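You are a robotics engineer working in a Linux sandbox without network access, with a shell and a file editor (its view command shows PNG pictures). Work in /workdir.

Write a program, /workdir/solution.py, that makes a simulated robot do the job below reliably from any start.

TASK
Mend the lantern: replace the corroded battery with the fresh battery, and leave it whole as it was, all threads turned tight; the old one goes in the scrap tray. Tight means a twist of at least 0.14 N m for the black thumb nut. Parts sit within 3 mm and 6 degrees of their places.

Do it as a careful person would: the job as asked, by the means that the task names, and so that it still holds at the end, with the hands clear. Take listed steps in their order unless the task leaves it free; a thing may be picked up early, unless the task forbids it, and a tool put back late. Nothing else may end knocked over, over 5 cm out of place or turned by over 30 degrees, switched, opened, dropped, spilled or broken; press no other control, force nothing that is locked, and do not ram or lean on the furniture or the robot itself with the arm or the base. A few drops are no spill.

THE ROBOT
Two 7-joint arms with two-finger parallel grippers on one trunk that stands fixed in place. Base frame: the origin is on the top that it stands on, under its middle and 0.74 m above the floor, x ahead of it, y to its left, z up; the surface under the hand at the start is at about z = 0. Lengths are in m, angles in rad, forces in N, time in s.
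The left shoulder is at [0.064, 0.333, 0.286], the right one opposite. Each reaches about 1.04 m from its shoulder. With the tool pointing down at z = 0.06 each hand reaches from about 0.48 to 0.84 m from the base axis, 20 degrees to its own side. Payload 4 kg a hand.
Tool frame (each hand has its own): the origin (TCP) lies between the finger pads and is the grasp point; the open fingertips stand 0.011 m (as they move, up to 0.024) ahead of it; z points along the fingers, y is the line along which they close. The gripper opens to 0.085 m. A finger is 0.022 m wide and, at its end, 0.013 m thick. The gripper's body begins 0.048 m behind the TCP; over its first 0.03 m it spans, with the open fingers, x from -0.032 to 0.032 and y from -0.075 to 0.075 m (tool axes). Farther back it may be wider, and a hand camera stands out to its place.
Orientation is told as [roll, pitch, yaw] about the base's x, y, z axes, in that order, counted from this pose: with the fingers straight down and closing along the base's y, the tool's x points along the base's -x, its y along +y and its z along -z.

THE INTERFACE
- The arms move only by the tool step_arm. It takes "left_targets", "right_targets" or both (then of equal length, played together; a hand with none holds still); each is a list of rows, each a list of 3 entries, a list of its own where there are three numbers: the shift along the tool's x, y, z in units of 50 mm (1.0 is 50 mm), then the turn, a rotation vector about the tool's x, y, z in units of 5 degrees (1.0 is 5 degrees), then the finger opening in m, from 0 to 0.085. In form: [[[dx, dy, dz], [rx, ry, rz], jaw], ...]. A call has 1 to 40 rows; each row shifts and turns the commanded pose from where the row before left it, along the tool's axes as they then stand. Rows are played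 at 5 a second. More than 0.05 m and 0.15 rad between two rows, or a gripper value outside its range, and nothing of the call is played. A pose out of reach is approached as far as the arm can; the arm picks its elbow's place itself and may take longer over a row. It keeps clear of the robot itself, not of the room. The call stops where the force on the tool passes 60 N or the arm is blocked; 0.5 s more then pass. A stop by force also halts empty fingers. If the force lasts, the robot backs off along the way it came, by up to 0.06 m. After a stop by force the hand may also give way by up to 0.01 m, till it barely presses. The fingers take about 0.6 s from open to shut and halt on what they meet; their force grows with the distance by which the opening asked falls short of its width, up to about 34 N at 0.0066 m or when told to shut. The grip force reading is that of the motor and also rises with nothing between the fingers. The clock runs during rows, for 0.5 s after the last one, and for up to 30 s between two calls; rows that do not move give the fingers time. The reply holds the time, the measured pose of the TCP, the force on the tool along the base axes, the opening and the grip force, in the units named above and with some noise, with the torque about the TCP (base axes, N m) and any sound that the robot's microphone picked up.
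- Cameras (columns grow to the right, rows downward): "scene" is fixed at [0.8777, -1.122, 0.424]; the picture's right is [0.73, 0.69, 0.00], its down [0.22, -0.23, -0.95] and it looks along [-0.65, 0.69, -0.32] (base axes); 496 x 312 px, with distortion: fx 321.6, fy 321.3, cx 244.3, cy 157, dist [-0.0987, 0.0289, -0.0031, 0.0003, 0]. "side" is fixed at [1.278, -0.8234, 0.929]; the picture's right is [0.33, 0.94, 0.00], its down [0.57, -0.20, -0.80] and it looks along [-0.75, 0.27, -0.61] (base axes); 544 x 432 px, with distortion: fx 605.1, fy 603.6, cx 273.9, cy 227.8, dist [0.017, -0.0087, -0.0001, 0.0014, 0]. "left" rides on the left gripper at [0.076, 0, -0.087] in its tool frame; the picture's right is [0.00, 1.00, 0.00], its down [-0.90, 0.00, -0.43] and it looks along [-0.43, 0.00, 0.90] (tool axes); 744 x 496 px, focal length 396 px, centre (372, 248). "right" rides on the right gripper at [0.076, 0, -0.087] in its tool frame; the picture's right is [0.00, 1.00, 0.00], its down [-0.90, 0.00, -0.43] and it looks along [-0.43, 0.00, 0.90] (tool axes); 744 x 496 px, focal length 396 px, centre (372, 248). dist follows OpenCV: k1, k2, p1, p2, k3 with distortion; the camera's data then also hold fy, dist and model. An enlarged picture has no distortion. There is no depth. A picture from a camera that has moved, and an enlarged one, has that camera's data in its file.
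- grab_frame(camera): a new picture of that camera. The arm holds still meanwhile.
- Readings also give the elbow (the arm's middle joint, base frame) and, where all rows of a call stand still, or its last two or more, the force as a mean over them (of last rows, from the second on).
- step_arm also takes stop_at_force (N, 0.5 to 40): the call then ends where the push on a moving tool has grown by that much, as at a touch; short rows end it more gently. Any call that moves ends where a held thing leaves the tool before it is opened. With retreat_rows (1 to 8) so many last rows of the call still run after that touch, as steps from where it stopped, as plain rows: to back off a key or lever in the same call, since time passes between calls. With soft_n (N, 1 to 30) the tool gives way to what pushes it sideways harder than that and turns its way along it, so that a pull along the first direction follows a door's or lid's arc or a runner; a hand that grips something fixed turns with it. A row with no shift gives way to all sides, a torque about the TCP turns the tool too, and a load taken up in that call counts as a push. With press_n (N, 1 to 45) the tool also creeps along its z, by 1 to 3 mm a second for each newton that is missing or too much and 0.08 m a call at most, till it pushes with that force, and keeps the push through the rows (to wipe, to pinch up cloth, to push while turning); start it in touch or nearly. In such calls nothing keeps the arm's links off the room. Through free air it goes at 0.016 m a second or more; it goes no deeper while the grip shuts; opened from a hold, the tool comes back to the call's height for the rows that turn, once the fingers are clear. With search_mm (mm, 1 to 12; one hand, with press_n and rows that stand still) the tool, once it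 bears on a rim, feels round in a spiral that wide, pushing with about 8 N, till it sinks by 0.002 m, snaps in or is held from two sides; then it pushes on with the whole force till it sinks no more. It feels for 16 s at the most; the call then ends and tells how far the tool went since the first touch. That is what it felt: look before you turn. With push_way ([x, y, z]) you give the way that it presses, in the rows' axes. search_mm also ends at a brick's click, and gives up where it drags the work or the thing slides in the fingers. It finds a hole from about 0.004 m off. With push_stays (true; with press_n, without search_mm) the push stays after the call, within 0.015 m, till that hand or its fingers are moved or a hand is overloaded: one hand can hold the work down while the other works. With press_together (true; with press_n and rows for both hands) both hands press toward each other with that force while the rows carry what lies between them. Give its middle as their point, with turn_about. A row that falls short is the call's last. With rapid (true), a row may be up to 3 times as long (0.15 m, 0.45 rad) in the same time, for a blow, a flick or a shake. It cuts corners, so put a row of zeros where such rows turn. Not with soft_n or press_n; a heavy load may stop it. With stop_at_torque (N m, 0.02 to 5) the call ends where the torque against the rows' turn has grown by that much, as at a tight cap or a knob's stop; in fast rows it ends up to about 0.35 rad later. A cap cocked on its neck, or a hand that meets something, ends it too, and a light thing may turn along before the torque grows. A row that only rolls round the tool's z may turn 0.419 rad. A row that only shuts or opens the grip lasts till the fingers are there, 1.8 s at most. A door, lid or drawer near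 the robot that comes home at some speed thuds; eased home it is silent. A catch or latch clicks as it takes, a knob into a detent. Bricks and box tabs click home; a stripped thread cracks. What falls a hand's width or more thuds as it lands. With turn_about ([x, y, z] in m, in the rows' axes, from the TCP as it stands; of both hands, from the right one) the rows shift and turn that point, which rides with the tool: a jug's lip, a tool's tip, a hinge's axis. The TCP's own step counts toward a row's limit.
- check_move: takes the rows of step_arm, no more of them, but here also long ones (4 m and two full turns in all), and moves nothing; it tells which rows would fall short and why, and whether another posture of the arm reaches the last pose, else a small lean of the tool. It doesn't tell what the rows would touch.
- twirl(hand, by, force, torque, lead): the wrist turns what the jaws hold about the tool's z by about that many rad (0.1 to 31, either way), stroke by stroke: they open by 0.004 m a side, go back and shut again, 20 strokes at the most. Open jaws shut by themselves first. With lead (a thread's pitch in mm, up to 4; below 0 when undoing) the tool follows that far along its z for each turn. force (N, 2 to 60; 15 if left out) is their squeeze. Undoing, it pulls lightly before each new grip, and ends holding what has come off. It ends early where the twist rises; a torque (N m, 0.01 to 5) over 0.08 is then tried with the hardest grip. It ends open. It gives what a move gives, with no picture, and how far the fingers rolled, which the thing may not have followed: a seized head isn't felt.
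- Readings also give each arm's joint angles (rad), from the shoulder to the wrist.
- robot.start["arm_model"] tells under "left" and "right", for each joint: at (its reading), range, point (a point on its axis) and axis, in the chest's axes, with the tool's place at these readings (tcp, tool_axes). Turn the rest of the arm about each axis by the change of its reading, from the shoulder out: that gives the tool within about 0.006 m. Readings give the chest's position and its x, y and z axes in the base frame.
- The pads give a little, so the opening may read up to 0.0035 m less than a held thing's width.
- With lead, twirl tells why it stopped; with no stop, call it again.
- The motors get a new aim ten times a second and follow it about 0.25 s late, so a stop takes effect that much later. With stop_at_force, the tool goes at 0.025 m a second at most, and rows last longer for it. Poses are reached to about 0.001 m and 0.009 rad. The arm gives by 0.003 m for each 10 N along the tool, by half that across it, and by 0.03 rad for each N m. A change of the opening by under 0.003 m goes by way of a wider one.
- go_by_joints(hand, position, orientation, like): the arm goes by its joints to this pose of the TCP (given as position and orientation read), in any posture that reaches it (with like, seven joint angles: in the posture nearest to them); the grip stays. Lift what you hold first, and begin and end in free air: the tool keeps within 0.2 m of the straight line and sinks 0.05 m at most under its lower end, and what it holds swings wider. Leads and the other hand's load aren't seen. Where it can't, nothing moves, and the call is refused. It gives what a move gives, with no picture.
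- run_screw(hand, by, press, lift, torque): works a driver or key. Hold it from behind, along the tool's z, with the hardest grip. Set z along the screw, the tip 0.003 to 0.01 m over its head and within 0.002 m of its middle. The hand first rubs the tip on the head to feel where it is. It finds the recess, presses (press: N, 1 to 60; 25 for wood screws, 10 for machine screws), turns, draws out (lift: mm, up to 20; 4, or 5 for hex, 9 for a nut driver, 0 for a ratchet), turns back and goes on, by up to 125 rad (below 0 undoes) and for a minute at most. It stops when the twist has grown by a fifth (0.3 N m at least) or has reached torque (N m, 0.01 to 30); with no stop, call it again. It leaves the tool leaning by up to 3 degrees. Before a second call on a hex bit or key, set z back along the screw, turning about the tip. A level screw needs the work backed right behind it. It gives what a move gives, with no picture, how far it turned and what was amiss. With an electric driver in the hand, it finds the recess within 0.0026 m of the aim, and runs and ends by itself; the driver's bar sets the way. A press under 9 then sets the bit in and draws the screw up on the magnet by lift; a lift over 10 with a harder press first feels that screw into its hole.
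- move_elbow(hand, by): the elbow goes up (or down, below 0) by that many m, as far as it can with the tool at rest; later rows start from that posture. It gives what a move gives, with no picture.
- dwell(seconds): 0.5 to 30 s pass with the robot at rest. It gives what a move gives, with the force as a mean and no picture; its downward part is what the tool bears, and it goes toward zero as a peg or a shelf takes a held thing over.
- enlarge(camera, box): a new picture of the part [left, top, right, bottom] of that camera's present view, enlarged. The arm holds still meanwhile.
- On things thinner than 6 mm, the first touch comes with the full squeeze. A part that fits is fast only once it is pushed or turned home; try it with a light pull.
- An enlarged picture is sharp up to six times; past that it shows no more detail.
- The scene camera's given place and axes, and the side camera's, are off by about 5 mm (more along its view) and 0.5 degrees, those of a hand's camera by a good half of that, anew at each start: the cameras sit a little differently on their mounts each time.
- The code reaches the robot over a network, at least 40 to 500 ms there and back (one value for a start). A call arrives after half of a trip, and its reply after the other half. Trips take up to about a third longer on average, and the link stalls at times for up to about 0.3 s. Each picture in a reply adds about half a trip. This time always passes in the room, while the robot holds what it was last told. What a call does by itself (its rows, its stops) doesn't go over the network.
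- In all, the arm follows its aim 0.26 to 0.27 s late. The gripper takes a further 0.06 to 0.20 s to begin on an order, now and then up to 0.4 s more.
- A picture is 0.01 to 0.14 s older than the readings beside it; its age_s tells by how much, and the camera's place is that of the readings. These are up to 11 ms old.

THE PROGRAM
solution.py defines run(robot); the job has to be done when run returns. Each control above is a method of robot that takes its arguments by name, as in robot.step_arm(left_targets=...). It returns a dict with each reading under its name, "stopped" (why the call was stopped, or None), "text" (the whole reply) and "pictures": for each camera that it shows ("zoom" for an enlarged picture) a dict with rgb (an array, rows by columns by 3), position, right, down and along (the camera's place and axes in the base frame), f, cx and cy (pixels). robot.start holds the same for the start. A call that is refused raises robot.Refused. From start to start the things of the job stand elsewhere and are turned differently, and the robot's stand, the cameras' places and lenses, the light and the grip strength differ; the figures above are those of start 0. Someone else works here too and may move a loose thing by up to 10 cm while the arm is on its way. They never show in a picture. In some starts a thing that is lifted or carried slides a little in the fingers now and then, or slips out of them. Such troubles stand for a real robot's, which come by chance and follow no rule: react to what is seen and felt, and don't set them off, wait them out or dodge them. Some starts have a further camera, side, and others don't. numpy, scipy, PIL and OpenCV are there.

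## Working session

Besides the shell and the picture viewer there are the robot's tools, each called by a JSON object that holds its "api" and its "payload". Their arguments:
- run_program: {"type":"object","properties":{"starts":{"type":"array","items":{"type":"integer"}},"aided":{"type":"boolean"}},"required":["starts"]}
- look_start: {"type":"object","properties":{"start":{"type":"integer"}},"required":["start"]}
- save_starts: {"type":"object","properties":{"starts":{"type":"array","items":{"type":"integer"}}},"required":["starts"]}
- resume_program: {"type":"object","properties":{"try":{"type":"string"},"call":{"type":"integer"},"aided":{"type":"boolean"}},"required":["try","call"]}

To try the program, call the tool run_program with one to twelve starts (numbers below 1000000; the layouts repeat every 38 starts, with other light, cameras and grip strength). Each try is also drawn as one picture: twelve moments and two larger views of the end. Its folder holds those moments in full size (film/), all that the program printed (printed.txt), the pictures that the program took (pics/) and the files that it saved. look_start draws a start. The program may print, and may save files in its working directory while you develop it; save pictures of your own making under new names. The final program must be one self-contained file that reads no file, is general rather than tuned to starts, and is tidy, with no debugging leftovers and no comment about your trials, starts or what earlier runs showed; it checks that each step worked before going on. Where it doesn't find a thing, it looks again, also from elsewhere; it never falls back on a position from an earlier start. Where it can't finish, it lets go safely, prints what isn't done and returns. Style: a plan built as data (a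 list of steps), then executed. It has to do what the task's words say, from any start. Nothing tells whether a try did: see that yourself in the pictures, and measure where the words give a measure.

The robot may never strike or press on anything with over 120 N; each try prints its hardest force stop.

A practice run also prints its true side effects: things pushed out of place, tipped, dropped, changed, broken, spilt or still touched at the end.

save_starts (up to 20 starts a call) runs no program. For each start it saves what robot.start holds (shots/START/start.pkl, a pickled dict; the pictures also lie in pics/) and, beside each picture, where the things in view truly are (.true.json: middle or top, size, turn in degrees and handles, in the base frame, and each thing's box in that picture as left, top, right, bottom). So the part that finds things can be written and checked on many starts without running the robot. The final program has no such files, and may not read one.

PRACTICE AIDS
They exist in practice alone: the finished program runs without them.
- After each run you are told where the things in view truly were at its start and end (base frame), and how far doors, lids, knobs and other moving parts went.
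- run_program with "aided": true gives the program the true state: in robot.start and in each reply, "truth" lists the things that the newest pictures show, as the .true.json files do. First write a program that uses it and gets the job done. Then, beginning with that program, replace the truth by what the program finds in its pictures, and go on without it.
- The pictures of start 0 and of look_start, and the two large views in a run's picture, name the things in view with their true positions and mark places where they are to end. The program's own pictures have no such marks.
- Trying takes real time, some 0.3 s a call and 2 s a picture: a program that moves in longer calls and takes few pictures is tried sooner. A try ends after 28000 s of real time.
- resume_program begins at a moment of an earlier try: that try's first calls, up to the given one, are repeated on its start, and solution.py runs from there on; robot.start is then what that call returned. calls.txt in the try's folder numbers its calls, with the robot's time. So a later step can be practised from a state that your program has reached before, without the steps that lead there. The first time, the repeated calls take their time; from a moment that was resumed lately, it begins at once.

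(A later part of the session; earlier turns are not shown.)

View /workdir/pics/t.png

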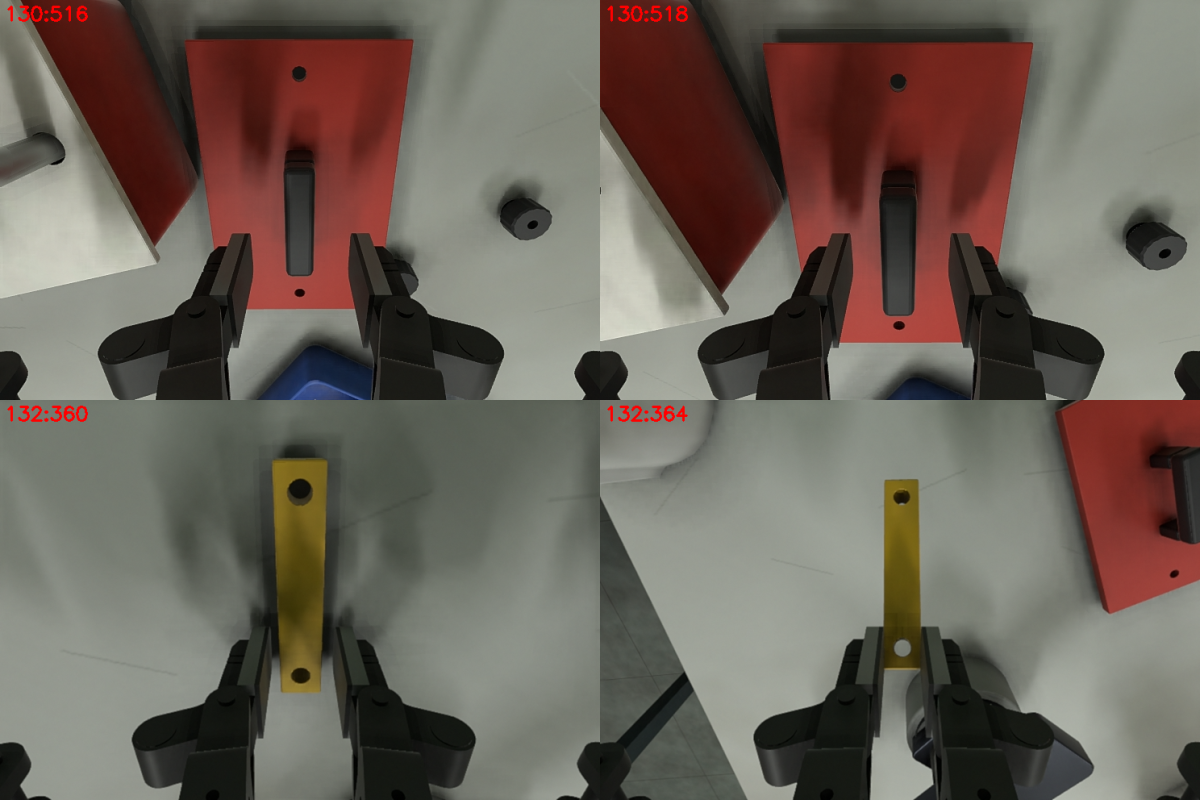

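```bash
cd /workdir; wc -l src/*.py; cat src/a_geometry.py src/b_things.py
```

```text
   224 src/a_geometry.py
    30 src/b_things.py
   251 src/c_vision.py
   226 src/d_body.py
   287 src/e_scene.py
   388 src/f_planner.py
   613 src/g_job.py
  2019 total
"""Mend the lantern: swap its corroded battery for the fresh one and close it up tight again."""
import copy
import heapq
import itertools
import math
from functools import lru_cache

import cv2
import numpy as np
from scipy.sparse.csgraph import dijkstra
from scipy.spatial import KDTree
from scipy.spatial.transform import Rotation

PI = np.pi
UP = np.array([0.0, 0.0, 1.0])


# ---------------------------------------------------------------- frames and solids

def twist(six):
    """The frame for a shift and a rotation vector."""
    pose = np.eye(4)
    pose[:3, :3] = cv2.Rodrigues(np.array(six[3:], float))[0]
    pose[:3, 3] = six[:3]
    return pose


def untwist(pose):
    return np.r_[pose[:3, 3], Rotation.from_matrix(pose[:3, :3]).as_rotvec()]


def frame(xyz=(0, 0, 0), yaw=0.0, pitch=0.0, roll=0.0):
    return twist([*xyz, 0, 0, yaw]) @ twist([0, 0, 0, 0, pitch, 0]) @ twist([0, 0, 0, roll, 0, 0])


def inverse(pose):
    back = np.eye(4)
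    back[:3, :3] = pose[:3, :3].T
    back[:3, 3] = -pose[:3, 3] @ pose[:3, :3]
    return back


def carry(pose, points):
    return np.asarray(points, float) @ pose[:3, :3].T + pose[:3, 3]


def shifted(pose, by):
    moved = pose.copy()
    moved[:3, 3] += by
    return moved


def at_height(pose, z):
    return shifted(pose, UP * (z - pose[2, 3]))


def heading(pose):
    return np.arctan2(pose[1, 0], pose[0, 0])


def tilt(pose):
    return np.arccos(np.clip(pose[2, 2], -1, 1))


def wrap(angle):
    return (angle + PI) % (2 * PI) - PI


def apart(one, other):
    """Distance and angle between two frames."""
    gap = untwist(inverse(one) @ other)
    return np.linalg.norm(gap[:3]), np.linalg.norm(gap[3:])


def within(one, other, distance, angle):
    return np.less(apart(one, other), (distance, angle)).all()


def between(one, other, share):
    """The frame that lies this share of the way from one frame to the other."""
    return one @ twist(share * untwist(inverse(one) @ other))


def ramp(value, low, high):
    return np.clip((value - low) / (high - low), 0, 1)


class Block:
    """A box whose upright edges may be rounded, up to a cylinder.

    Its outline is looked for in pictures if it has a colour, drawn in by `taper` at the foot; a cylinder that lies
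    on its side has the colour `flank`. A solid block stops hands, an opaque one hides things.
    """

    def __init__(self, pose, size, corner=0.0, colour=None, flank=None, taper=0.0, solid=True, opaque=None):
        self.pose, self.half, self.corner = pose, np.array(size, float) / 2, corner
        self.colours, self.taper, self.solid = (colour, flank), taper, solid
        self.opaque, self.round = solid if opaque is None else opaque, corner >= self.half[:2].max()
        self.lying = self.round and abs(pose[2, 2]) < 0.8
        self.colour = flank if self.lying else colour
        self.bounds = pose[:3, 3] + np.outer((-1, 1), np.abs(pose[:3, :3]) @ self.half)

    def placed(self, pose):
        return Block(pose @ self.pose, 2 * self.half, self.corner, *self.colours, self.taper, self.solid, self.opaque)

    def local(self, points):
        return (points - self.pose[:3, 3]) @ self.pose[:3, :3]

    def ring(self, count):
        """Points spread evenly round the block at half its height, and the outward directions there (own axes)."""
        steps = np.linspace(0, PI / 2, 9)
        corners = [(self.half[:2] - self.corner) * signs + self.corner * np.array([np.cos(a), np.sin(a)])
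                   for quarter, signs in enumerate([(1, 1), (-1, 1), (-1, -1), (1, -1)])
                   for a in steps + quarter * PI / 2]
        corners = np.array(corners + corners[:1])
        sides = np.diff(corners, axis=0)
        lengths = np.linalg.norm(sides, axis=1)
        ends = np.cumsum(lengths)
        along = (np.arange(count) + 0.5) / count * ends[-1]
        side = np.searchsorted(ends, along)
        way = sides[side] / lengths[side, None]
        points = corners[side + 1] - way * (ends[side] - along)[:, None]
        return np.c_[points, np.zeros(count)], np.c_[way[:, 1], -way[:, 0], np.zeros(count)]

    def grid(self, spacing):
        """Points all through the block."""
        lines = [np.linspace(-h, h, int(2 * h / spacing) + 2) for h in self.half]
        points = np.stack(np.meshgrid(*lines), -1).reshape(-1, 3)
        if self.round:
            points[:, :2] /= np.maximum(np.hypot(*points.T[:2]) / self.corner, 1)[:, None]
        return carry(self.pose, points)

    def distance(self, points):
        out = np.abs(self.local(points)) - self.half
        x, y = out[..., 0] + self.corner, out[..., 1] + self.corner
        side = np.hypot(np.maximum(x, 0), np.maximum(y, 0)) + np.minimum(np.maximum(x, y), 0) - self.corner
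        z = out[..., 2]
        return np.hypot(np.maximum(side, 0), np.maximum(z, 0)) + np.minimum(np.maximum(side, z), 0)

    def entry(self, eye, points, grow=0.0):
        """How far along each way from the eye to a point this block is entered: 0 to 1, or infinity."""
        start = self.local(eye)
        way = self.local(points) - start
        way = np.where(np.abs(way) < 1e-9, 1e-9, way)
        half = np.maximum(self.half + grow, 1e-5)
        one, other = (-half - start) / way, (half - start) / way
        first, last = np.minimum(one, other).max(-1), np.maximum(one, other).min(-1)
        if self.round:
            a = (way[..., :2] ** 2).sum(-1)
            b = (way[..., :2] * start[..., :2]).sum(-1)
            square = b * b - a * ((start[..., :2] ** 2).sum(-1) - half[0] ** 2)
            root = np.sqrt(np.maximum(square, 0))
            first = np.maximum(first, (-b - root) / a)
            last = np.where(square > 0, np.minimum(last, (root - b) / a), -1.0)
        return np.where((first < last) & (last > 0) & (first < 1), np.maximum(first, 0), np.inf)


def box(length, width, low, high, x=0.0, y=0.0, **kind):
    return Block(frame((x, y, (low + high) / 2)), (length, width, high - low), **kind)


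def disc(diameter, low, high, x=0.0, y=0.0, **kind):
    return box(diameter, diameter, low, high, x, y, corner=diameter / 2, **kind)


def rod(start, end, radius):
    start, end = np.asarray(start, float), np.asarray(end, float)
    way = end - start
    pose = frame((start + end) / 2, np.arctan2(way[1], way[0]), np.arctan2(np.hypot(*way[:2]), way[2]))
    return Block(pose, (2 * radius, 2 * radius, np.linalg.norm(way)), corner=radius)


def open_box(length, width, height, wall, floor, corner, **look):
    """A box that is open at the top: its outline, floor and four walls."""
    return ([box(length, width, 0, height, corner=corner, solid=False, **look),
             box(length - corner, width - corner, 0, floor)]
            + [box(wall, width - corner, 0, height, x=side * (length - wall) / 2) for side in (-1, 1)]
            + [box(length - corner, wall, 0, height, y=side * (width - wall) / 2) for side in (-1, 1)])


def near(blocks, points, reach):
    """The numbers of the blocks that may come this near to the box round the points."""
    bounds = np.reshape([block.bounds for block in blocks], (-1, 2, 3))
    return np.flatnonzero(((bounds[:, 0] < points.max(0) + reach) & (bounds[:, 1] > points.min(0) - reach)).all(1))


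def hidden(blocks, eye, points, grow=0.0):
    covered = np.zeros(len(points), bool)
    for index in near(blocks, np.vstack([points, eye]), grow):
        if blocks[index].opaque:
            covered |= blocks[index].entry(eye, points, grow) < 1
    return covered


def gaps(blocks, balls):
    """The gap between each block and the nearest of these balls (x, y, z, radius); wide gaps count as 0.07 m."""
    found = np.full(len(blocks), 0.07)
    for group in (balls[balls[:, 3] > 0], balls[balls[:, 3] == 0]):
        for index in near(blocks, group[:, :3], 0.07 + group[:, 3].max()) if len(group) else ():
            if blocks[index].solid:
                found[index] = (blocks[index].distance(group[:, :3]) - group[:, 3]).min(initial=found[index])
    return found


def clearance(blocks, balls):
    return gaps(blocks, balls).min(initial=0.07)


def room_at(blocks, points):
    """How far each point is from the nearest solid block."""
    return np.min([block.distance(points) for block in blocks if block.solid], 0)


def as_balls(blocks):
    points = np.vstack([block.grid(0.02) for block in blocks if block.solid])
    return np.c_[points, np.zeros(len(points))]


def placed(blocks, pose):
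    return [block.placed(pose) for block in blocks]


def moved_balls(pose, balls):
    return np.c_[carry(pose, balls[:, :3]), balls[:, 3]]


# ---------------------------------------------------------------- the things of the job

STUD = 0.064
LANTERN = (open_box(0.1542, 0.0994, 0.068, 0.0035, 0.005, 0.01, colour="red", taper=0.004)
           + [disc(0.008, 0, 0.159, x=side * STUD) for side in (-1, 1)])
HOOD = ([box(0.156, 0.1, 0.009, 0.015, colour="red"), disc(0.066, 0, 0.009),
         box(0.057, 0.013, 0.035, 0.044, corner=0.002, colour="dark")]
        + [box(0.008, 0.013, 0.015, 0.035, x=side * 0.0245) for side in (-1, 1)])
DECK = [box(0.156, 0.1, 0.0005, 0.004, colour="light"), disc(0.068, 0.004, 0.01), disc(0.024, 0.004, 0.066)]
GLOBE = [disc(0.0525, 0, 0.07, colour="shade", taper=-0.003, solid=False),
         disc(0.058, 0, 0.07, flank="glass", opaque=False),
         disc(0.0525, 0.07, 0.07, colour="shade", solid=False), disc(0.0585, 0.07, 0.07, colour="glint", solid=False)]
NUT = [disc(0.0215, 0.006, 0.018, colour="dark", flank="dark"), disc(0.014, 0, 0.006, flank="dark"),
       disc(0.0052, 0.018, 0.018, colour="shade", solid=False)]
BAR = [box(0.086, 0.016, 0, 0.014, colour="yellow", taper=0.0005)]
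POLES = [box(0.0141, 0.0141, 0.048, 0.048, x=0.0411, y=y, colour=colour, solid=False)
         for y, colour in ((-0.0131, "red"), (0.0131, "blue"))]
FRESH = [box(0.1025, 0.0465, 0, 0.0467, corner=0.002, colour="dark")] + POLES
CORRODED = [box(0.1025, 0.0465, 0, 0.0467, corner=0.002, colour="any")] + POLES
TRAY_FLOOR = 0.004
TRAY = open_box(0.169, 0.129, 0.032, 0.003, TRAY_FLOOR, 0.01, colour="blue", taper=0.002)
EASEL = frame((0, 0, 0.044), roll=PI / 3)
LEAFLET = [box(0.107, 0.069, 0, 0, colour="red", solid=False).placed(EASEL),
           box(0.42, 0.3, -0.005, 0, x=-0.137, y=0.103, colour="paper", solid=False, opaque=True).placed(EASEL),
           box(0.435, 0.3, -0.005, 0, x=-0.137, y=0.103, opaque=False).placed(EASEL),
           box(0.42, 0.13, 0, 0.004, x=-0.137, y=0.106), box(0.34, 0.06, 0, 0.13, x=-0.137, y=0.11)]
TABLE = [box(1.4, 0.74, -0.001, 0, colour="light", solid=False)]
WALL = box(4, 0.2, -0.74, 1.5, y=0.47, opaque=False)
```

```bash
cd /workdir; cat src/g_job.py
```

```text
# ---------------------------------------------------------------- the job

NUDGES = [(0, 0), (-0.0015, 0), (0.0015, 0)]
PITCH = 0.0008
NUT_HELD, NUT_LOOSE = 0.018, 0.032
TIGHT = 0.22


class Job:
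    """The steps of the plan, and the skills that they are made of. A step that raises Trouble can be done again."""

    def __init__(self, robot):
        self.robot, self.scene = robot, Scene(robot)
        self.planner = Planner(self.scene)
        self.lantern, self.tray, self.things = self.scene.lantern, self.scene.tray, self.scene.things
        self.overviews, self.lost, self.origin = [], [], None

    # -- moving about

    def move(self, arm, goal):
        if within(arm.pose, goal, 0.02, 0.2):
            return arm.go(goal)
        if arm.jaw > SLIM and not self.scene.riders(arm):
            arm.grip(SLIM)
        for _ in range(5):
            route = self.planner.route(arm, goal, now=True)
            if route is None:
                break
            try:
                for pose, joints in route:
                    arm.swing(joints)
                return
            except self.robot.Refused:
                self.planner.barred_swings.append((arm.pose, pose))
        self.planner.barred_poses.append((arm, goal))
        raise Trouble("the arm found no way")

    def stow(self, arm):
        home = arm.chain.forward(arm.home)[0]
        if apart(arm.pose, home)[0] > 0.02:
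            self.move(arm, home)

    def travel(self, arm, goal):
        self.stow(self.scene.other(arm))
        self.move(arm, goal)

    # -- looking

    def find_table(self):
        scene = self.scene
        self.overviews = [scene.view(arm) for arm in scene.arms]
        self.overviews += [View(self.robot.grab_frame(camera=name)["pictures"][name], scene.robot_blocks())
                           for name in self.robot.start["pictures"] if name not in ("left", "right")]
        scene.find_table(self.overviews)
        for arm in scene.arms:
            self.planner.allot(arm)

    def scan(self):
        """Takes pictures from above that together show the table as far as the arms reach."""
        scene, views = self.scene, []
        cells = lattice(np.zeros(3), 1, 0.05)
        cells = cells[[min(arm.chain.radius(cell) for arm in scene.arms) < 0.7 for cell in cells]]
        unseen = np.ones(len(cells), bool)
        while len(views) < 7:
            wanted = cells[unseen & scene.on_table(cells, 0.02)]
            offers = [(share * len(wanted) - 8 * (arm is not self.planner.worker), share * len(wanted), arm, pose)
                      for arm in scene.arms if len(wanted)
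                      for share, pose in itertools.islice(self.planner.overlooks(arm, wanted, self.overviews), 1)]
            _, gain, arm, pose = max(offers, key=lambda offer: offer[0], default=(0, 0, None, None))
            if gain < 12:
                break
            self.travel(arm, pose)
            views.append(scene.view(arm))
            self.overviews.append(views[-1])
            unseen &= ~(views[-1].shows(cells, scene.solids()) & (np.linalg.norm(cells - views[-1].eye, axis=1) < 0.75))
        return views

    def find(self, *names):
        """Searches the whole table for things."""
        views, missing = self.scan(), []
        if self.planner.ground is UNEXPLORED:
            self.scene.find_table(self.overviews)
        for thing in (self.things[name] for name in names):
            matches = [self.scene.search(thing, [view], np.zeros(3), 1) for view in views]
            best = max(filter(None, matches), key=lambda match: match.worth, default=None)
            if best is None:
                missing.append(thing.name)
            else:
                thing.rest(None, best.pose)
        if missing:
            raise Trouble(f"the {missing[0]} is not to be seen")

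    def survey(self):
        self.find(*(name for name in ("tray", "lantern", "leaflet", "fresh battery") if not self.things[name].known))
        self.planner.ground = FLOOR

    def close_views(self, thing, count, arm=None):
        """Takes pictures of a thing from near by, each from another side, and hands out those taken so far."""
        arms, views = [arm] if arm else sorted(self.scene.arms, key=lambda each: (
            each is not self.planner.worker, each.chain.radius(thing.pose[:3, 3]))), []
        for _ in range(count):
            offers = ((each, pose) for each in arms for share, pose in itertools.islice(
                self.planner.viewpoints(each, thing, [view.eye for view in views]), 1) if share > 0.3)
            arm, pose = next(offers, (None, None))
            if arm is None:
                return
            self.travel(arm, pose)
            views.append(self.scene.view(arm))
            yield views

    def look_at(self, thing, arm=None):
        """Looks at a thing closely, from as many sides as it takes, and then all over the table."""
        if not any(self.scene.sight(thing, views[-1:]).good for views in self.close_views(thing, 3, arm)):
            self.find(thing.bearers[-1].name)
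            if thing.base is not None:
                self.lost.append(thing)
            raise Trouble(f"the {thing.name} was not where it had been")

    def trace(self, thing):
        return any(len(views) > 1 and self.scene.trace(thing, views[-2:]) for views in self.close_views(thing, 4))

    def hunt(self, thing):
        """Looks for a thing that has fallen: near by from two sides at a time, and else all over the table."""
        near_by = self.trace(thing)
        if not near_by:
            self.find(thing.name)
        if thing.lying or not near_by:
            self.trace(thing)
        if thing.blocks is GLOBE and thing.lying and thing.dropped_at is not None:
            # Its ends look alike, but it fell over with its top away from where it came down.
            if carry(inverse(thing.pose), thing.dropped_at)[2] > 0.035:
                thing.rest(thing.base, thing.pose @ frame((0, 0, 0.07), pitch=PI))

    def calibrate(self, arm, thing):
        """Fits the mount of a hand's camera to pictures of a thing from all sides; tells whether they agree."""
        model, views, arm.mount = self.scene.model(thing), [], None
        middle, top = thing.pose[:3, 3], as_balls(model)[:, 2].max()
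        for roll, rise in ((-2.1, 0.08), (-0.7, 0.16), (0.7, 0.08), (2.1, 0.16)):
            poses = [arm.chain.upright(spot + (top + rise) * UP, roll) for spot in lattice(middle, 0.09, 0.03)]
            for share, pose in itertools.islice(self.planner.vantages(
                    arm, poses, middle[None] + top * UP, lambda pose: np.linalg.norm(pose[:2, 3] - middle[:2])), 1):
                if share:
                    self.travel(arm, pose)
                    views.append(self.scene.view(arm))
        if len(views) > 1:
            match = Match(model, thing.pose, views, self.scene.solids(thing), reaches=(24, 14, 8, 4, 3, 3))
            if match.share > 0.7:
                thing.rest(thing.base, match.pose)
                arm.mount = match.mount
        return arm.mount is not None

    def find_contacts(self):
        """Finds out which way round the battery and its bar lie in the open lantern."""
        bar, old, fresh = (self.things[name] for name in ("bar", "corroded battery", "fresh battery"))
        self.look_at(self.lantern, self.planner.worker)
        view = self.planner.worker.view
        fits = [Match(BAR, self.lantern.pose @ frame(yaw=turn) @ bar.seat, [view], []) for turn in BOTH_WAYS]
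        if fits[0].good == fits[1].good:
            raise Trouble("the bar is not to be seen")
        for thing in (bar, old, fresh):
            thing.seat = frame(yaw=PI * fits[1].good) @ thing.seat
        bar.place, old.place = bar.seat, old.seat

    # -- taking and putting

    def expect(self, thing, pose, play):
        if not within(pose, thing.pose, play, 0.15):
            raise Trouble(f"the {thing.name} has moved")

    def hover_over(self, thing, arm, grip):
        """Brings a hand over a thing, and makes sure that it is still there."""
        planned = thing.pose
        self.travel(arm, hover(planned @ grip, thing.base))
        if not self.scene.sight(thing, [self.scene.view(arm)]).good:
            self.look_at(thing)
            self.expect(thing, planned, 0.012)
            self.travel(arm, hover(planned @ grip, thing.base))
        self.expect(thing, planned, 0.012)

    def reach_for(self, thing, arm, grip):
        """Brings the open fingers round a thing, and watches it on the way."""
        self.hover_over(thing, arm, grip)
        arm.grip(thing.opening)
        depth = as_balls(placed(self.scene.model(thing), thing.pose))[:, 2].max() - (thing.pose @ grip)[2, 3] + 0.04
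        for height, play, aim in ((depth, 0.012, 0.001), (0, 0.004, 0.0007)):
            planned, goal = thing.pose, shifted(thing.pose @ grip, height * UP)
            arm.line(goal, 0.005, stop_at_force=3)
            if self.scene.sight(thing, [self.scene.view(arm)]).absent or apart(arm.pose, goal)[0] > 0.004:
                raise Trouble(f"the fingers do not get round the {thing.name}")
            self.expect(thing, planned, play)
            arm.settle(shifted(thing.pose @ grip, height * UP), aim)

    def check_grip(self, thing, arm):
        if not arm.holds(thing.width):
            raise Trouble(f"the {thing.name} is not between the fingers")

    def take(self, thing, arm, grip, lift=None):
        for target in (thing.bearers[-1], self.tray, self.lantern):
            if arm.mount is None and not target.round:
                self.calibrate(arm, target)
        base, upright_nut = thing.base, thing.blocks is NUT and not thing.lying
        threaded = upright_nut and base is self.lantern and np.hypot(*(thing.place - thing.seat)[:2, 3]) < 0.006
        if threaded:
            grip = inverse(thing.pose) @ arm.chain.upright((thing.pose @ grip)[:3, 3], -SWEEP)
        self.reach_for(thing, arm, grip)
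        arm.grip(thing.width - 0.009)
        self.check_grip(thing, arm)
        if threaded:
            self.unscrew(thing, arm)
        turn = heading(inverse(thing.pose) @ arm.pose @ DOWN) if upright_nut else 0
        thing.rest(arm, thing.pose @ frame(yaw=turn))
        thing.place[1, 3] = 0
        thing.gripped, start = thing.place, arm.pose
        if base is self.lantern:
            stuck = arm.line(shifted(start, thing.mouth * UP), 0.005, stop_at_force=thing.weight + 3)
            self.check_grip(thing, arm)
            if stuck:
                arm.touch(arm.pose[2, 3] - start[2, 3], force=thing.weight + 6)
                self.release(thing, base)
                self.lost.append(thing)
                raise Trouble(f"the {thing.name} sticks")
        arm.go(hover(start, base) if lift is None else shifted(start, lift * UP), step=0.01)
        self.check_grip(thing, arm)
        self.scene.sight_held(thing)

    def slide(self, thing):
        """Presses on a thing with the shut fingers, and slides it over the table to where a hand gets round it."""
        way = self.planner.slide(thing)
        if way is None:
            raise Trouble(f"no hand gets at the {thing.name}")
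        arm, press, goal = way
        self.hover_over(thing, arm, press)
        arm.grip(0)
        arm.go(shifted(thing.pose @ press, 0.01 * UP), step=0.005, stop_at_force=3)
        if not arm.touch(0.02):
            raise Trouble(f"the {thing.name} is not under the fingers")
        force, before = 8 + 2 * thing.weight, arm.pose
        arm.press(0.01, force)
        arm.line(shifted(arm.pose, goal[:3, 3] - thing.pose[:3, 3]), 0.004, press_n=force, push_way=arm.downward)
        thing.rest(None, shifted(thing.pose, (arm.pose - before)[:3, 3] * (1, 1, 0)))
        arm.play(arm.relax() + arm.rise(0.02))
        self.lift_clear(arm)
        self.look_at(thing)

    def pick_up(self, thing, takers):
        way = self.planner.first_grip(thing, takers)
        for remedy in (self.look_at, self.slide) if thing.base is None else (self.look_at,):
            if way is None:
                remedy(thing)
                way = self.planner.first_grip(thing, takers)
        if way is None:
            raise Trouble(f"no hand gets at the {thing.name}")
        self.take(thing, *way)

    def set_down(self, thing, goal):
        """Lowers the held thing by feel till it stands; it may hang lower in the fingers than it seems."""
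        arm = thing.base
        above = shifted(goal, min(thing.pose[2, 3] - goal[2, 3], 0.03) * UP)
        arm.go(above @ inverse(thing.place), step=0.005, stop_at_force=3)
        met = arm.touch(thing.pose[2, 3] - goal[2, 3] + 0.01)
        self.check_grip(thing, arm)
        if not met or thing.pose[2, 3] > goal[2, 3] + 0.022:
            raise Trouble(f"the {thing.name} does not come to stand")

    def insert(self, thing):
        """Lets the held part sink into its seat; feels round for the way in where it catches."""
        arm, goal, slack = thing.base, self.lantern.pose @ thing.seat, min(thing.mouth / 5, 0.006)
        arm.go(shifted(goal, (thing.mouth + 0.005) * UP) @ inverse(thing.place), step=0.005, stop_at_force=3)
        self.scene.sight_held(thing)
        for nudge in NUDGES:
            self.scene.confirm(self.lantern, arm.view)
            arm.settle(goal @ frame((*nudge, thing.mouth)) @ inverse(thing.place))
            arm.press(thing.mouth + 0.003)
            for feel in (False, True):
                if feel:
                    arm.feel_round()
                    arm.press(thing.pose[2, 3] - goal[2, 3] + 0.003)
                self.check_grip(thing, arm)
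                if thing.pose[2, 3] - goal[2, 3] > slack:
                    self.scene.sight_held(thing)
                if abs(thing.pose[2, 3] - goal[2, 3]) < slack and arm.force[2] > 1.5 - thing.weight:
                    return
        raise Trouble(f"the {thing.name} does not go down to its place")

    def release(self, thing, base):
        arm, pose = thing.base, thing.pose
        arm.grip(thing.opening)
        (thing.rest if thing.lying else thing.stand)(base, pose)
        arm.go(shifted(arm.pose, 0.04 * UP), step=0.005, stop_at_force=6)
        arm.go(hover(shifted(arm.pose, -0.04 * UP), base), step=0.01)

    def put(self, thing, base, place):
        """Puts the held thing on the table or in another thing, at a pose given in the frame of that."""
        arm, goal = thing.base, place if base is None else base.pose @ place
        self.travel(arm, hover(goal @ inverse(thing.place), base))
        self.check_grip(thing, arm)
        self.scene.sight_held(thing)
        if base is not None:
            self.scene.confirm(base, arm.view)
        if base is not self.lantern:
            self.set_down(thing, goal)
        elif thing.blocks is NUT:
            self.screw_on(thing, arm)
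        else:
            self.insert(thing)
        self.release(thing, base)

    def set_aside(self, thing, takers):
        arm, grip = thing.base, inverse(thing.gripped)
        place = self.planner.parking(thing, arm, grip, takers or [(0, arm, grip)])
        if place is None:
            raise Trouble(f"there is no free place for the {thing.name}")
        self.planner.barred_places.append(disc(0.08, 0, 0.05, *place[:2, 3]))
        self.put(thing, None, place)
        self.planner.barred_places.pop()

    def stand_up(self, thing):
        """Stands up a round thing that lies on its side; it may first have to be laid in a better place."""
        turners = self.planner.priced(thing.turners)
        for _ in range(3):
            if not thing.held:
                self.pick_up(thing, turners)
            self.set_aside(thing, turners)
            self.look_at(thing)
            if not thing.lying:
                return
        raise Trouble(f"the {thing.name} does not stay upright")

    def bring(self, thing, base, places):
        """Brings a thing to one of these places in a base, by way of the table if no one grip serves both ends."""
        planner = self.planner
        self.look_at(base, planner.worker if base is self.lantern else None)
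        for _ in range(4):
            goals = [base.pose @ place for place in places]
            ends = planner.options(thing, base, goals)
            takers = [(0, arm, grip) for _, arm, grip, _ in ends]
            if not thing.held:
                self.pick_up(thing, takers)
            arm, grip = thing.base, inverse(thing.place)
            if thing.blocks is NUT:
                goals = [frame(goals[0][:3, 3], heading(arm.chain.upright(goals[0][:3, 3], SWEEP) @ thing.place))]
            suited = arm is planner.worker and any(within(grip, hold, 0.005, 0.1) for hold in thing.grips)
            ways = planner.options(thing, base, goals, [(0, arm, grip)])
            if ways and (suited or base is not self.lantern):
                return self.put(thing, base, inverse(base.pose) @ ways[0][3])
            self.set_aside(thing, takers)
        raise Trouble(f"no grip takes the {thing.name} to the {base.name}")

    def haul(self, goal):
        """Carries the closed lantern by its handle, low over the table."""
        lantern = self.lantern
        way = self.planner.haul(goal, self.planner.options(lantern, None, [lantern.pose]))
        if way is None:
            raise Trouble("there is no way to carry the lantern")
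        arm, grip, stops = way
        self.take(lantern, arm, grip, stops[0][2, 3])
        for stop in stops[1:]:
            arm.go(stop @ inverse(lantern.place), step=0.008, stop_at_force=8)
            self.check_grip(lantern, arm)
        self.set_down(lantern, goal)
        self.release(lantern, None)
        self.look_at(lantern)
        self.expect(lantern, goal, 0.015)

    # -- threads

    def on_thread(self, arm):
        """Pulls lightly on the nut in the fingers; tells whether the thread holds it."""
        start = arm.pose[2, 3]
        for _ in range(8):
            arm.play(arm.rise(0.0012 + GIVE * max(arm.force[2], 0)) + arm.still(3))
            if arm.force[2] < -2.5:
                return True
            if arm.pose[2, 3] > start + 0.0025:
                return False
        raise Trouble("the hand does not rise")

    def unscrew(self, nut, arm):
        """Turns the gripped nut, stroke by stroke, till a light pull lifts it."""
        offset, start = inverse(arm.pose) @ nut.pose, arm.pose
        for stroke in range(25):
            self.check_grip(nut, arm)
            if not self.on_thread(arm):
                nut.rest(nut.base, shifted(arm.pose, (0, 0, -offset[2, 3])) @ DOWN)
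                return arm.grip(nut.width - 0.009)
            if stroke:
                self.regrip(arm, shifted(start, min(stroke * PITCH * SWEEP / PI, 0.005) * UP), -SWEEP)
            else:
                arm.play(arm.still(4), press_n=8)
                arm.play(arm.roll(0.8, 0.1), press_n=8)
            arm.play(arm.still() + arm.relax() + arm.roll(SWEEP - arm.rolled) + arm.still(2), stop_at_torque=0.18)
        raise Trouble("the nut does not come off")

    def regrip(self, arm, pose, roll):
        """Opens the fingers a little, goes to the place of that pose and rolls back. The next row shuts them."""
        arm.jaw = NUT_LOOSE
        shift = (inverse(arm.pose) @ pose)[:3, 3]
        arm.play(arm.still() + arm.relax() + [arm.row(shift)] + arm.roll(roll - arm.rolled))
        arm.jaw = NUT_HELD

    def screw_on(self, nut, arm):
        """Starts the held nut on its stud and runs it down till it meets the hood."""
        arm.go(at_height(arm.pose, nut.seat[2, 3] + nut.mouth + 0.005 + nut.place[2, 3]), step=0.005, stop_at_force=3)
        self.scene.sight_held(nut)
        planned = self.lantern.pose
        self.scene.sight(self.lantern, [arm.view])
        self.expect(self.lantern, planned, 0.008)
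        seat = (self.lantern.pose @ nut.seat)[:3, 3]
        arm.settle(frame(seat + nut.mouth * UP, heading(nut.pose)) @ inverse(nut.place))
        arm.press(nut.mouth + 0.003, 4)
        landed = nut.pose[2, 3]
        if landed > seat[2] + 0.0055:
            arm.feel_round()
        self.check_grip(nut, arm)
        if nut.pose[2, 3] < landed - 0.004:
            raise Trouble("the nut went down beside its stud")
        arm.play(arm.roll(-2 * SWEEP), press_n=4)
        if not self.on_thread(arm):
            raise Trouble("the nut did not take the thread")
        nut.rest(self.lantern, self.lantern.pose @ nut.seat)
        self.run_down(nut, arm, 0.0045)
        nut.rest(arm, nut.pose)

    def run_down(self, nut, arm, gap):
        """Turns a nut that has about this far to go, stroke by stroke, till the twist rises."""
        lowest = at_height(arm.pose, (nut.pose @ nut.grips[0])[2, 3])
        for stroke in range(20):
            self.regrip(arm, shifted(lowest, max(gap - stroke * PITCH * SWEEP / PI, 0) * UP), SWEEP)
            stopped = arm.play(arm.still() + arm.roll(-2 * SWEEP), stop_at_torque=0.12)
            self.check_grip(nut, arm)
            if stopped:
                return
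        raise Trouble("the nut does not come down on the hood")

    def tighten(self, name):
        """Turns a nut to the torque, and takes a new grip to feel that it stays there."""
        nut, arm = self.things[name], self.planner.worker
        grip = inverse(nut.pose) @ arm.chain.upright(nut.pose[:3, 3] + 0.0295 * UP, 1.0)
        self.reach_for(nut, arm, grip)
        for _ in range(6):
            arm.grip(0)
            self.check_grip(nut, arm)
            arm.play(arm.still(2), press_n=10)
            before = arm.pose
            stopped = arm.play(arm.roll(-0.9, 0.03), press_n=10, stop_at_torque=TIGHT)
            arm.grip(nut.opening)
            if stopped and apart(before, arm.pose)[1] < 0.06:
                return arm.go(hover(arm.pose, self.lantern), step=0.01)
            if not stopped:
                self.run_down(nut, arm, 0.002)
                self.regrip(arm, at_height(arm.pose, (nut.pose @ grip)[2, 3]), 1.0)
        raise Trouble("the nut does not get tight")

    # -- steps

    def make_room(self):
        """Chooses the working arm, and carries the lantern to where that gets at all of it."""
        self.look_at(self.lantern)
        if self.origin is None:
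            self.origin = self.lantern.pose
        self.planner.worker, goal = self.planner.workplace()
        if goal is not None:
            self.haul(goal)

    def true_up(self):
        if not self.calibrate(self.planner.worker, self.lantern):
            self.make_room()
            raise Trouble("the pictures of the lantern do not agree")

    def take_off(self, name):
        part = self.things[name]
        if not part.held and (part.pose[2, 3] > 0.003 or tilt(part.pose) > 0.2):
            self.pick_up(part, [])
        if part.held:
            self.set_aside(part, [])

    def scrap(self, name):
        thing = self.things[name]

        def scrapped():
            return thing.base is self.tray and (np.abs(thing.place[:3, 3]) < (0.05, 0.035, 0.012)).all()

        if not scrapped():
            self.bring(thing, self.tray, [frame((0, 0, TRAY_FLOOR), yaw) for yaw in np.arange(12) * PI / 6])
        self.look_at(thing)
        if not scrapped():
            raise Trouble(f"the {name} is not well in the tray")

    def put_in(self, name):
        part = self.things[name]
        if not part.seated:
            self.bring(part, self.lantern, [part.seat])
        if self.scene.sight(part, [self.scene.view(self.planner.worker)]).absent or not part.seated:
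            self.lost.append(part)
            raise Trouble(f"the {name} is not seen in its place")

    def return_lantern(self):
        """Carries the lantern back to where it stood, or as near to that as a hand gets."""
        self.look_at(self.lantern)
        here = self.lantern.pose
        ways = self.planner.options(self.lantern, None, [here])
        for goal in (between(self.origin, here, share) for share in np.linspace(0, 1, 9)):
            if within(here, goal, 0.015, 0.15):
                return
            if self.planner.haul(goal, ways):
                return self.haul(goal)

    def clear_hands(self):
        for arm in self.scene.arms:
            self.stow(arm)

    # -- after trouble

    def note_loss(self, thing):
        """Takes a thing that has left the fingers to lie as high as it can, till it has been seen again."""
        x, y, z = thing.dropped_at = thing.pose[:3, 3]
        for base, top in ((self.lantern, 0.181), (self.tray, 0.032), (None, 0.0)):
            if base is None or base is not thing and np.hypot(*(base.pose[:2, 3] - (x, y))) < 0.13:
                thing.rest(None, frame((x, y, min(z, top)), heading(thing.pose)))
                return self.lost.append(thing)

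    def lift_clear(self, arm):
        """Takes a hand straight up, with what it holds. The lantern, and a part that sticks, are let go."""
        for thing in self.scene.riders(arm):
            if not arm.holds(thing.width):
                self.note_loss(thing)
        load = self.scene.riders(arm)
        if not load and arm.jaw < arm.width - 0.002:
            arm.grip(min(arm.width + 0.008, OPEN))
        if self.lantern in load:
            arm.touch(self.lantern.pose[2, 3] + 0.01)
            return self.release(self.lantern, None)
        over_lantern = self.lantern.known and np.hypot(*(arm.pose - self.lantern.pose)[:2, 3]) < 0.17
        height = 0.25 if over_lantern else 0.15
        if arm.pose[2, 3] < height - 0.005:
            stuck = arm.line(at_height(arm.pose, height), 0.005, stop_at_force=5 + sum(thing.weight for thing in load))
            if stuck and load:
                arm.grip(load[0].opening)
                self.note_loss(load[0])
                self.lift_clear(arm)

    def recover(self):
        """Lifts the hands clear, finds what has been lost, and stands up what has fallen over."""
        for arm in self.scene.arms:
            self.lift_clear(arm)
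        while self.lost:
            self.hunt(self.lost[-1])
            self.lost.pop()
        for thing in self.things.values():
            if thing.lying:
                self.stand_up(thing)

    def let_go(self):
        """Ends the work unfinished: sets down what a hand holds, and takes the hands away."""
        self.lost.clear()
        for arm in self.scene.arms:
            self.lift_clear(arm)
            for thing in self.scene.riders(arm):
                self.set_aside(thing, [])
        self.clear_hands()


PLAN = [
    ("find the table", Job.find_table),
    ("find the things on it", Job.survey),
    ("make room to work on the lantern", Job.make_room),
    ("true up the hand's camera", Job.true_up),
    ("take off the first nut", Job.take_off, "first nut"),
    ("take off the second nut", Job.take_off, "second nut"),
    ("take off the hood", Job.take_off, "hood"),
    ("take off the globe", Job.take_off, "globe"),
    ("take off the deck", Job.take_off, "deck"),
    ("see which way the battery lies", Job.find_contacts),
    ("take out the bar", Job.take_off, "bar"),
    ("scrap the corroded battery", Job.scrap, "corroded battery"),
    ("put in the fresh battery", Job.put_in, "fresh battery"),
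    ("put back the bar", Job.put_in, "bar"),
    ("put back the deck", Job.put_in, "deck"),
    ("put back the globe", Job.put_in, "globe"),
    ("put back the hood", Job.put_in, "hood"),
    ("screw on the second nut", Job.put_in, "second nut"),
    ("screw on the first nut", Job.put_in, "first nut"),
    ("tighten the first nut", Job.tighten, "first nut"),
    ("tighten the second nut", Job.tighten, "second nut"),
    ("return the lantern to its place", Job.return_lantern),
    ("take the hands away", Job.clear_hands),
]


def attempt(job, words, step, *arguments):
    """Does a step, and again after trouble; tells whether it worked."""
    job.planner.unbar()
    for repeat in range(8):
        try:
            if repeat:
                job.recover()
            step(job, *arguments)
            return True
        except (Trouble, job.robot.Refused) as trouble:
            print(f"To {words}: {trouble}.")
    return False


def run(robot):
    job = Job(robot)
    for index, step in enumerate(PLAN):
        if not attempt(job, *step):
            attempt(job, "let go", Job.let_go)
            print("Not done: " + "; ".join(words for words, *_ in PLAN[index:]) + ".")
            return
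    print("The lantern is mended.")
```

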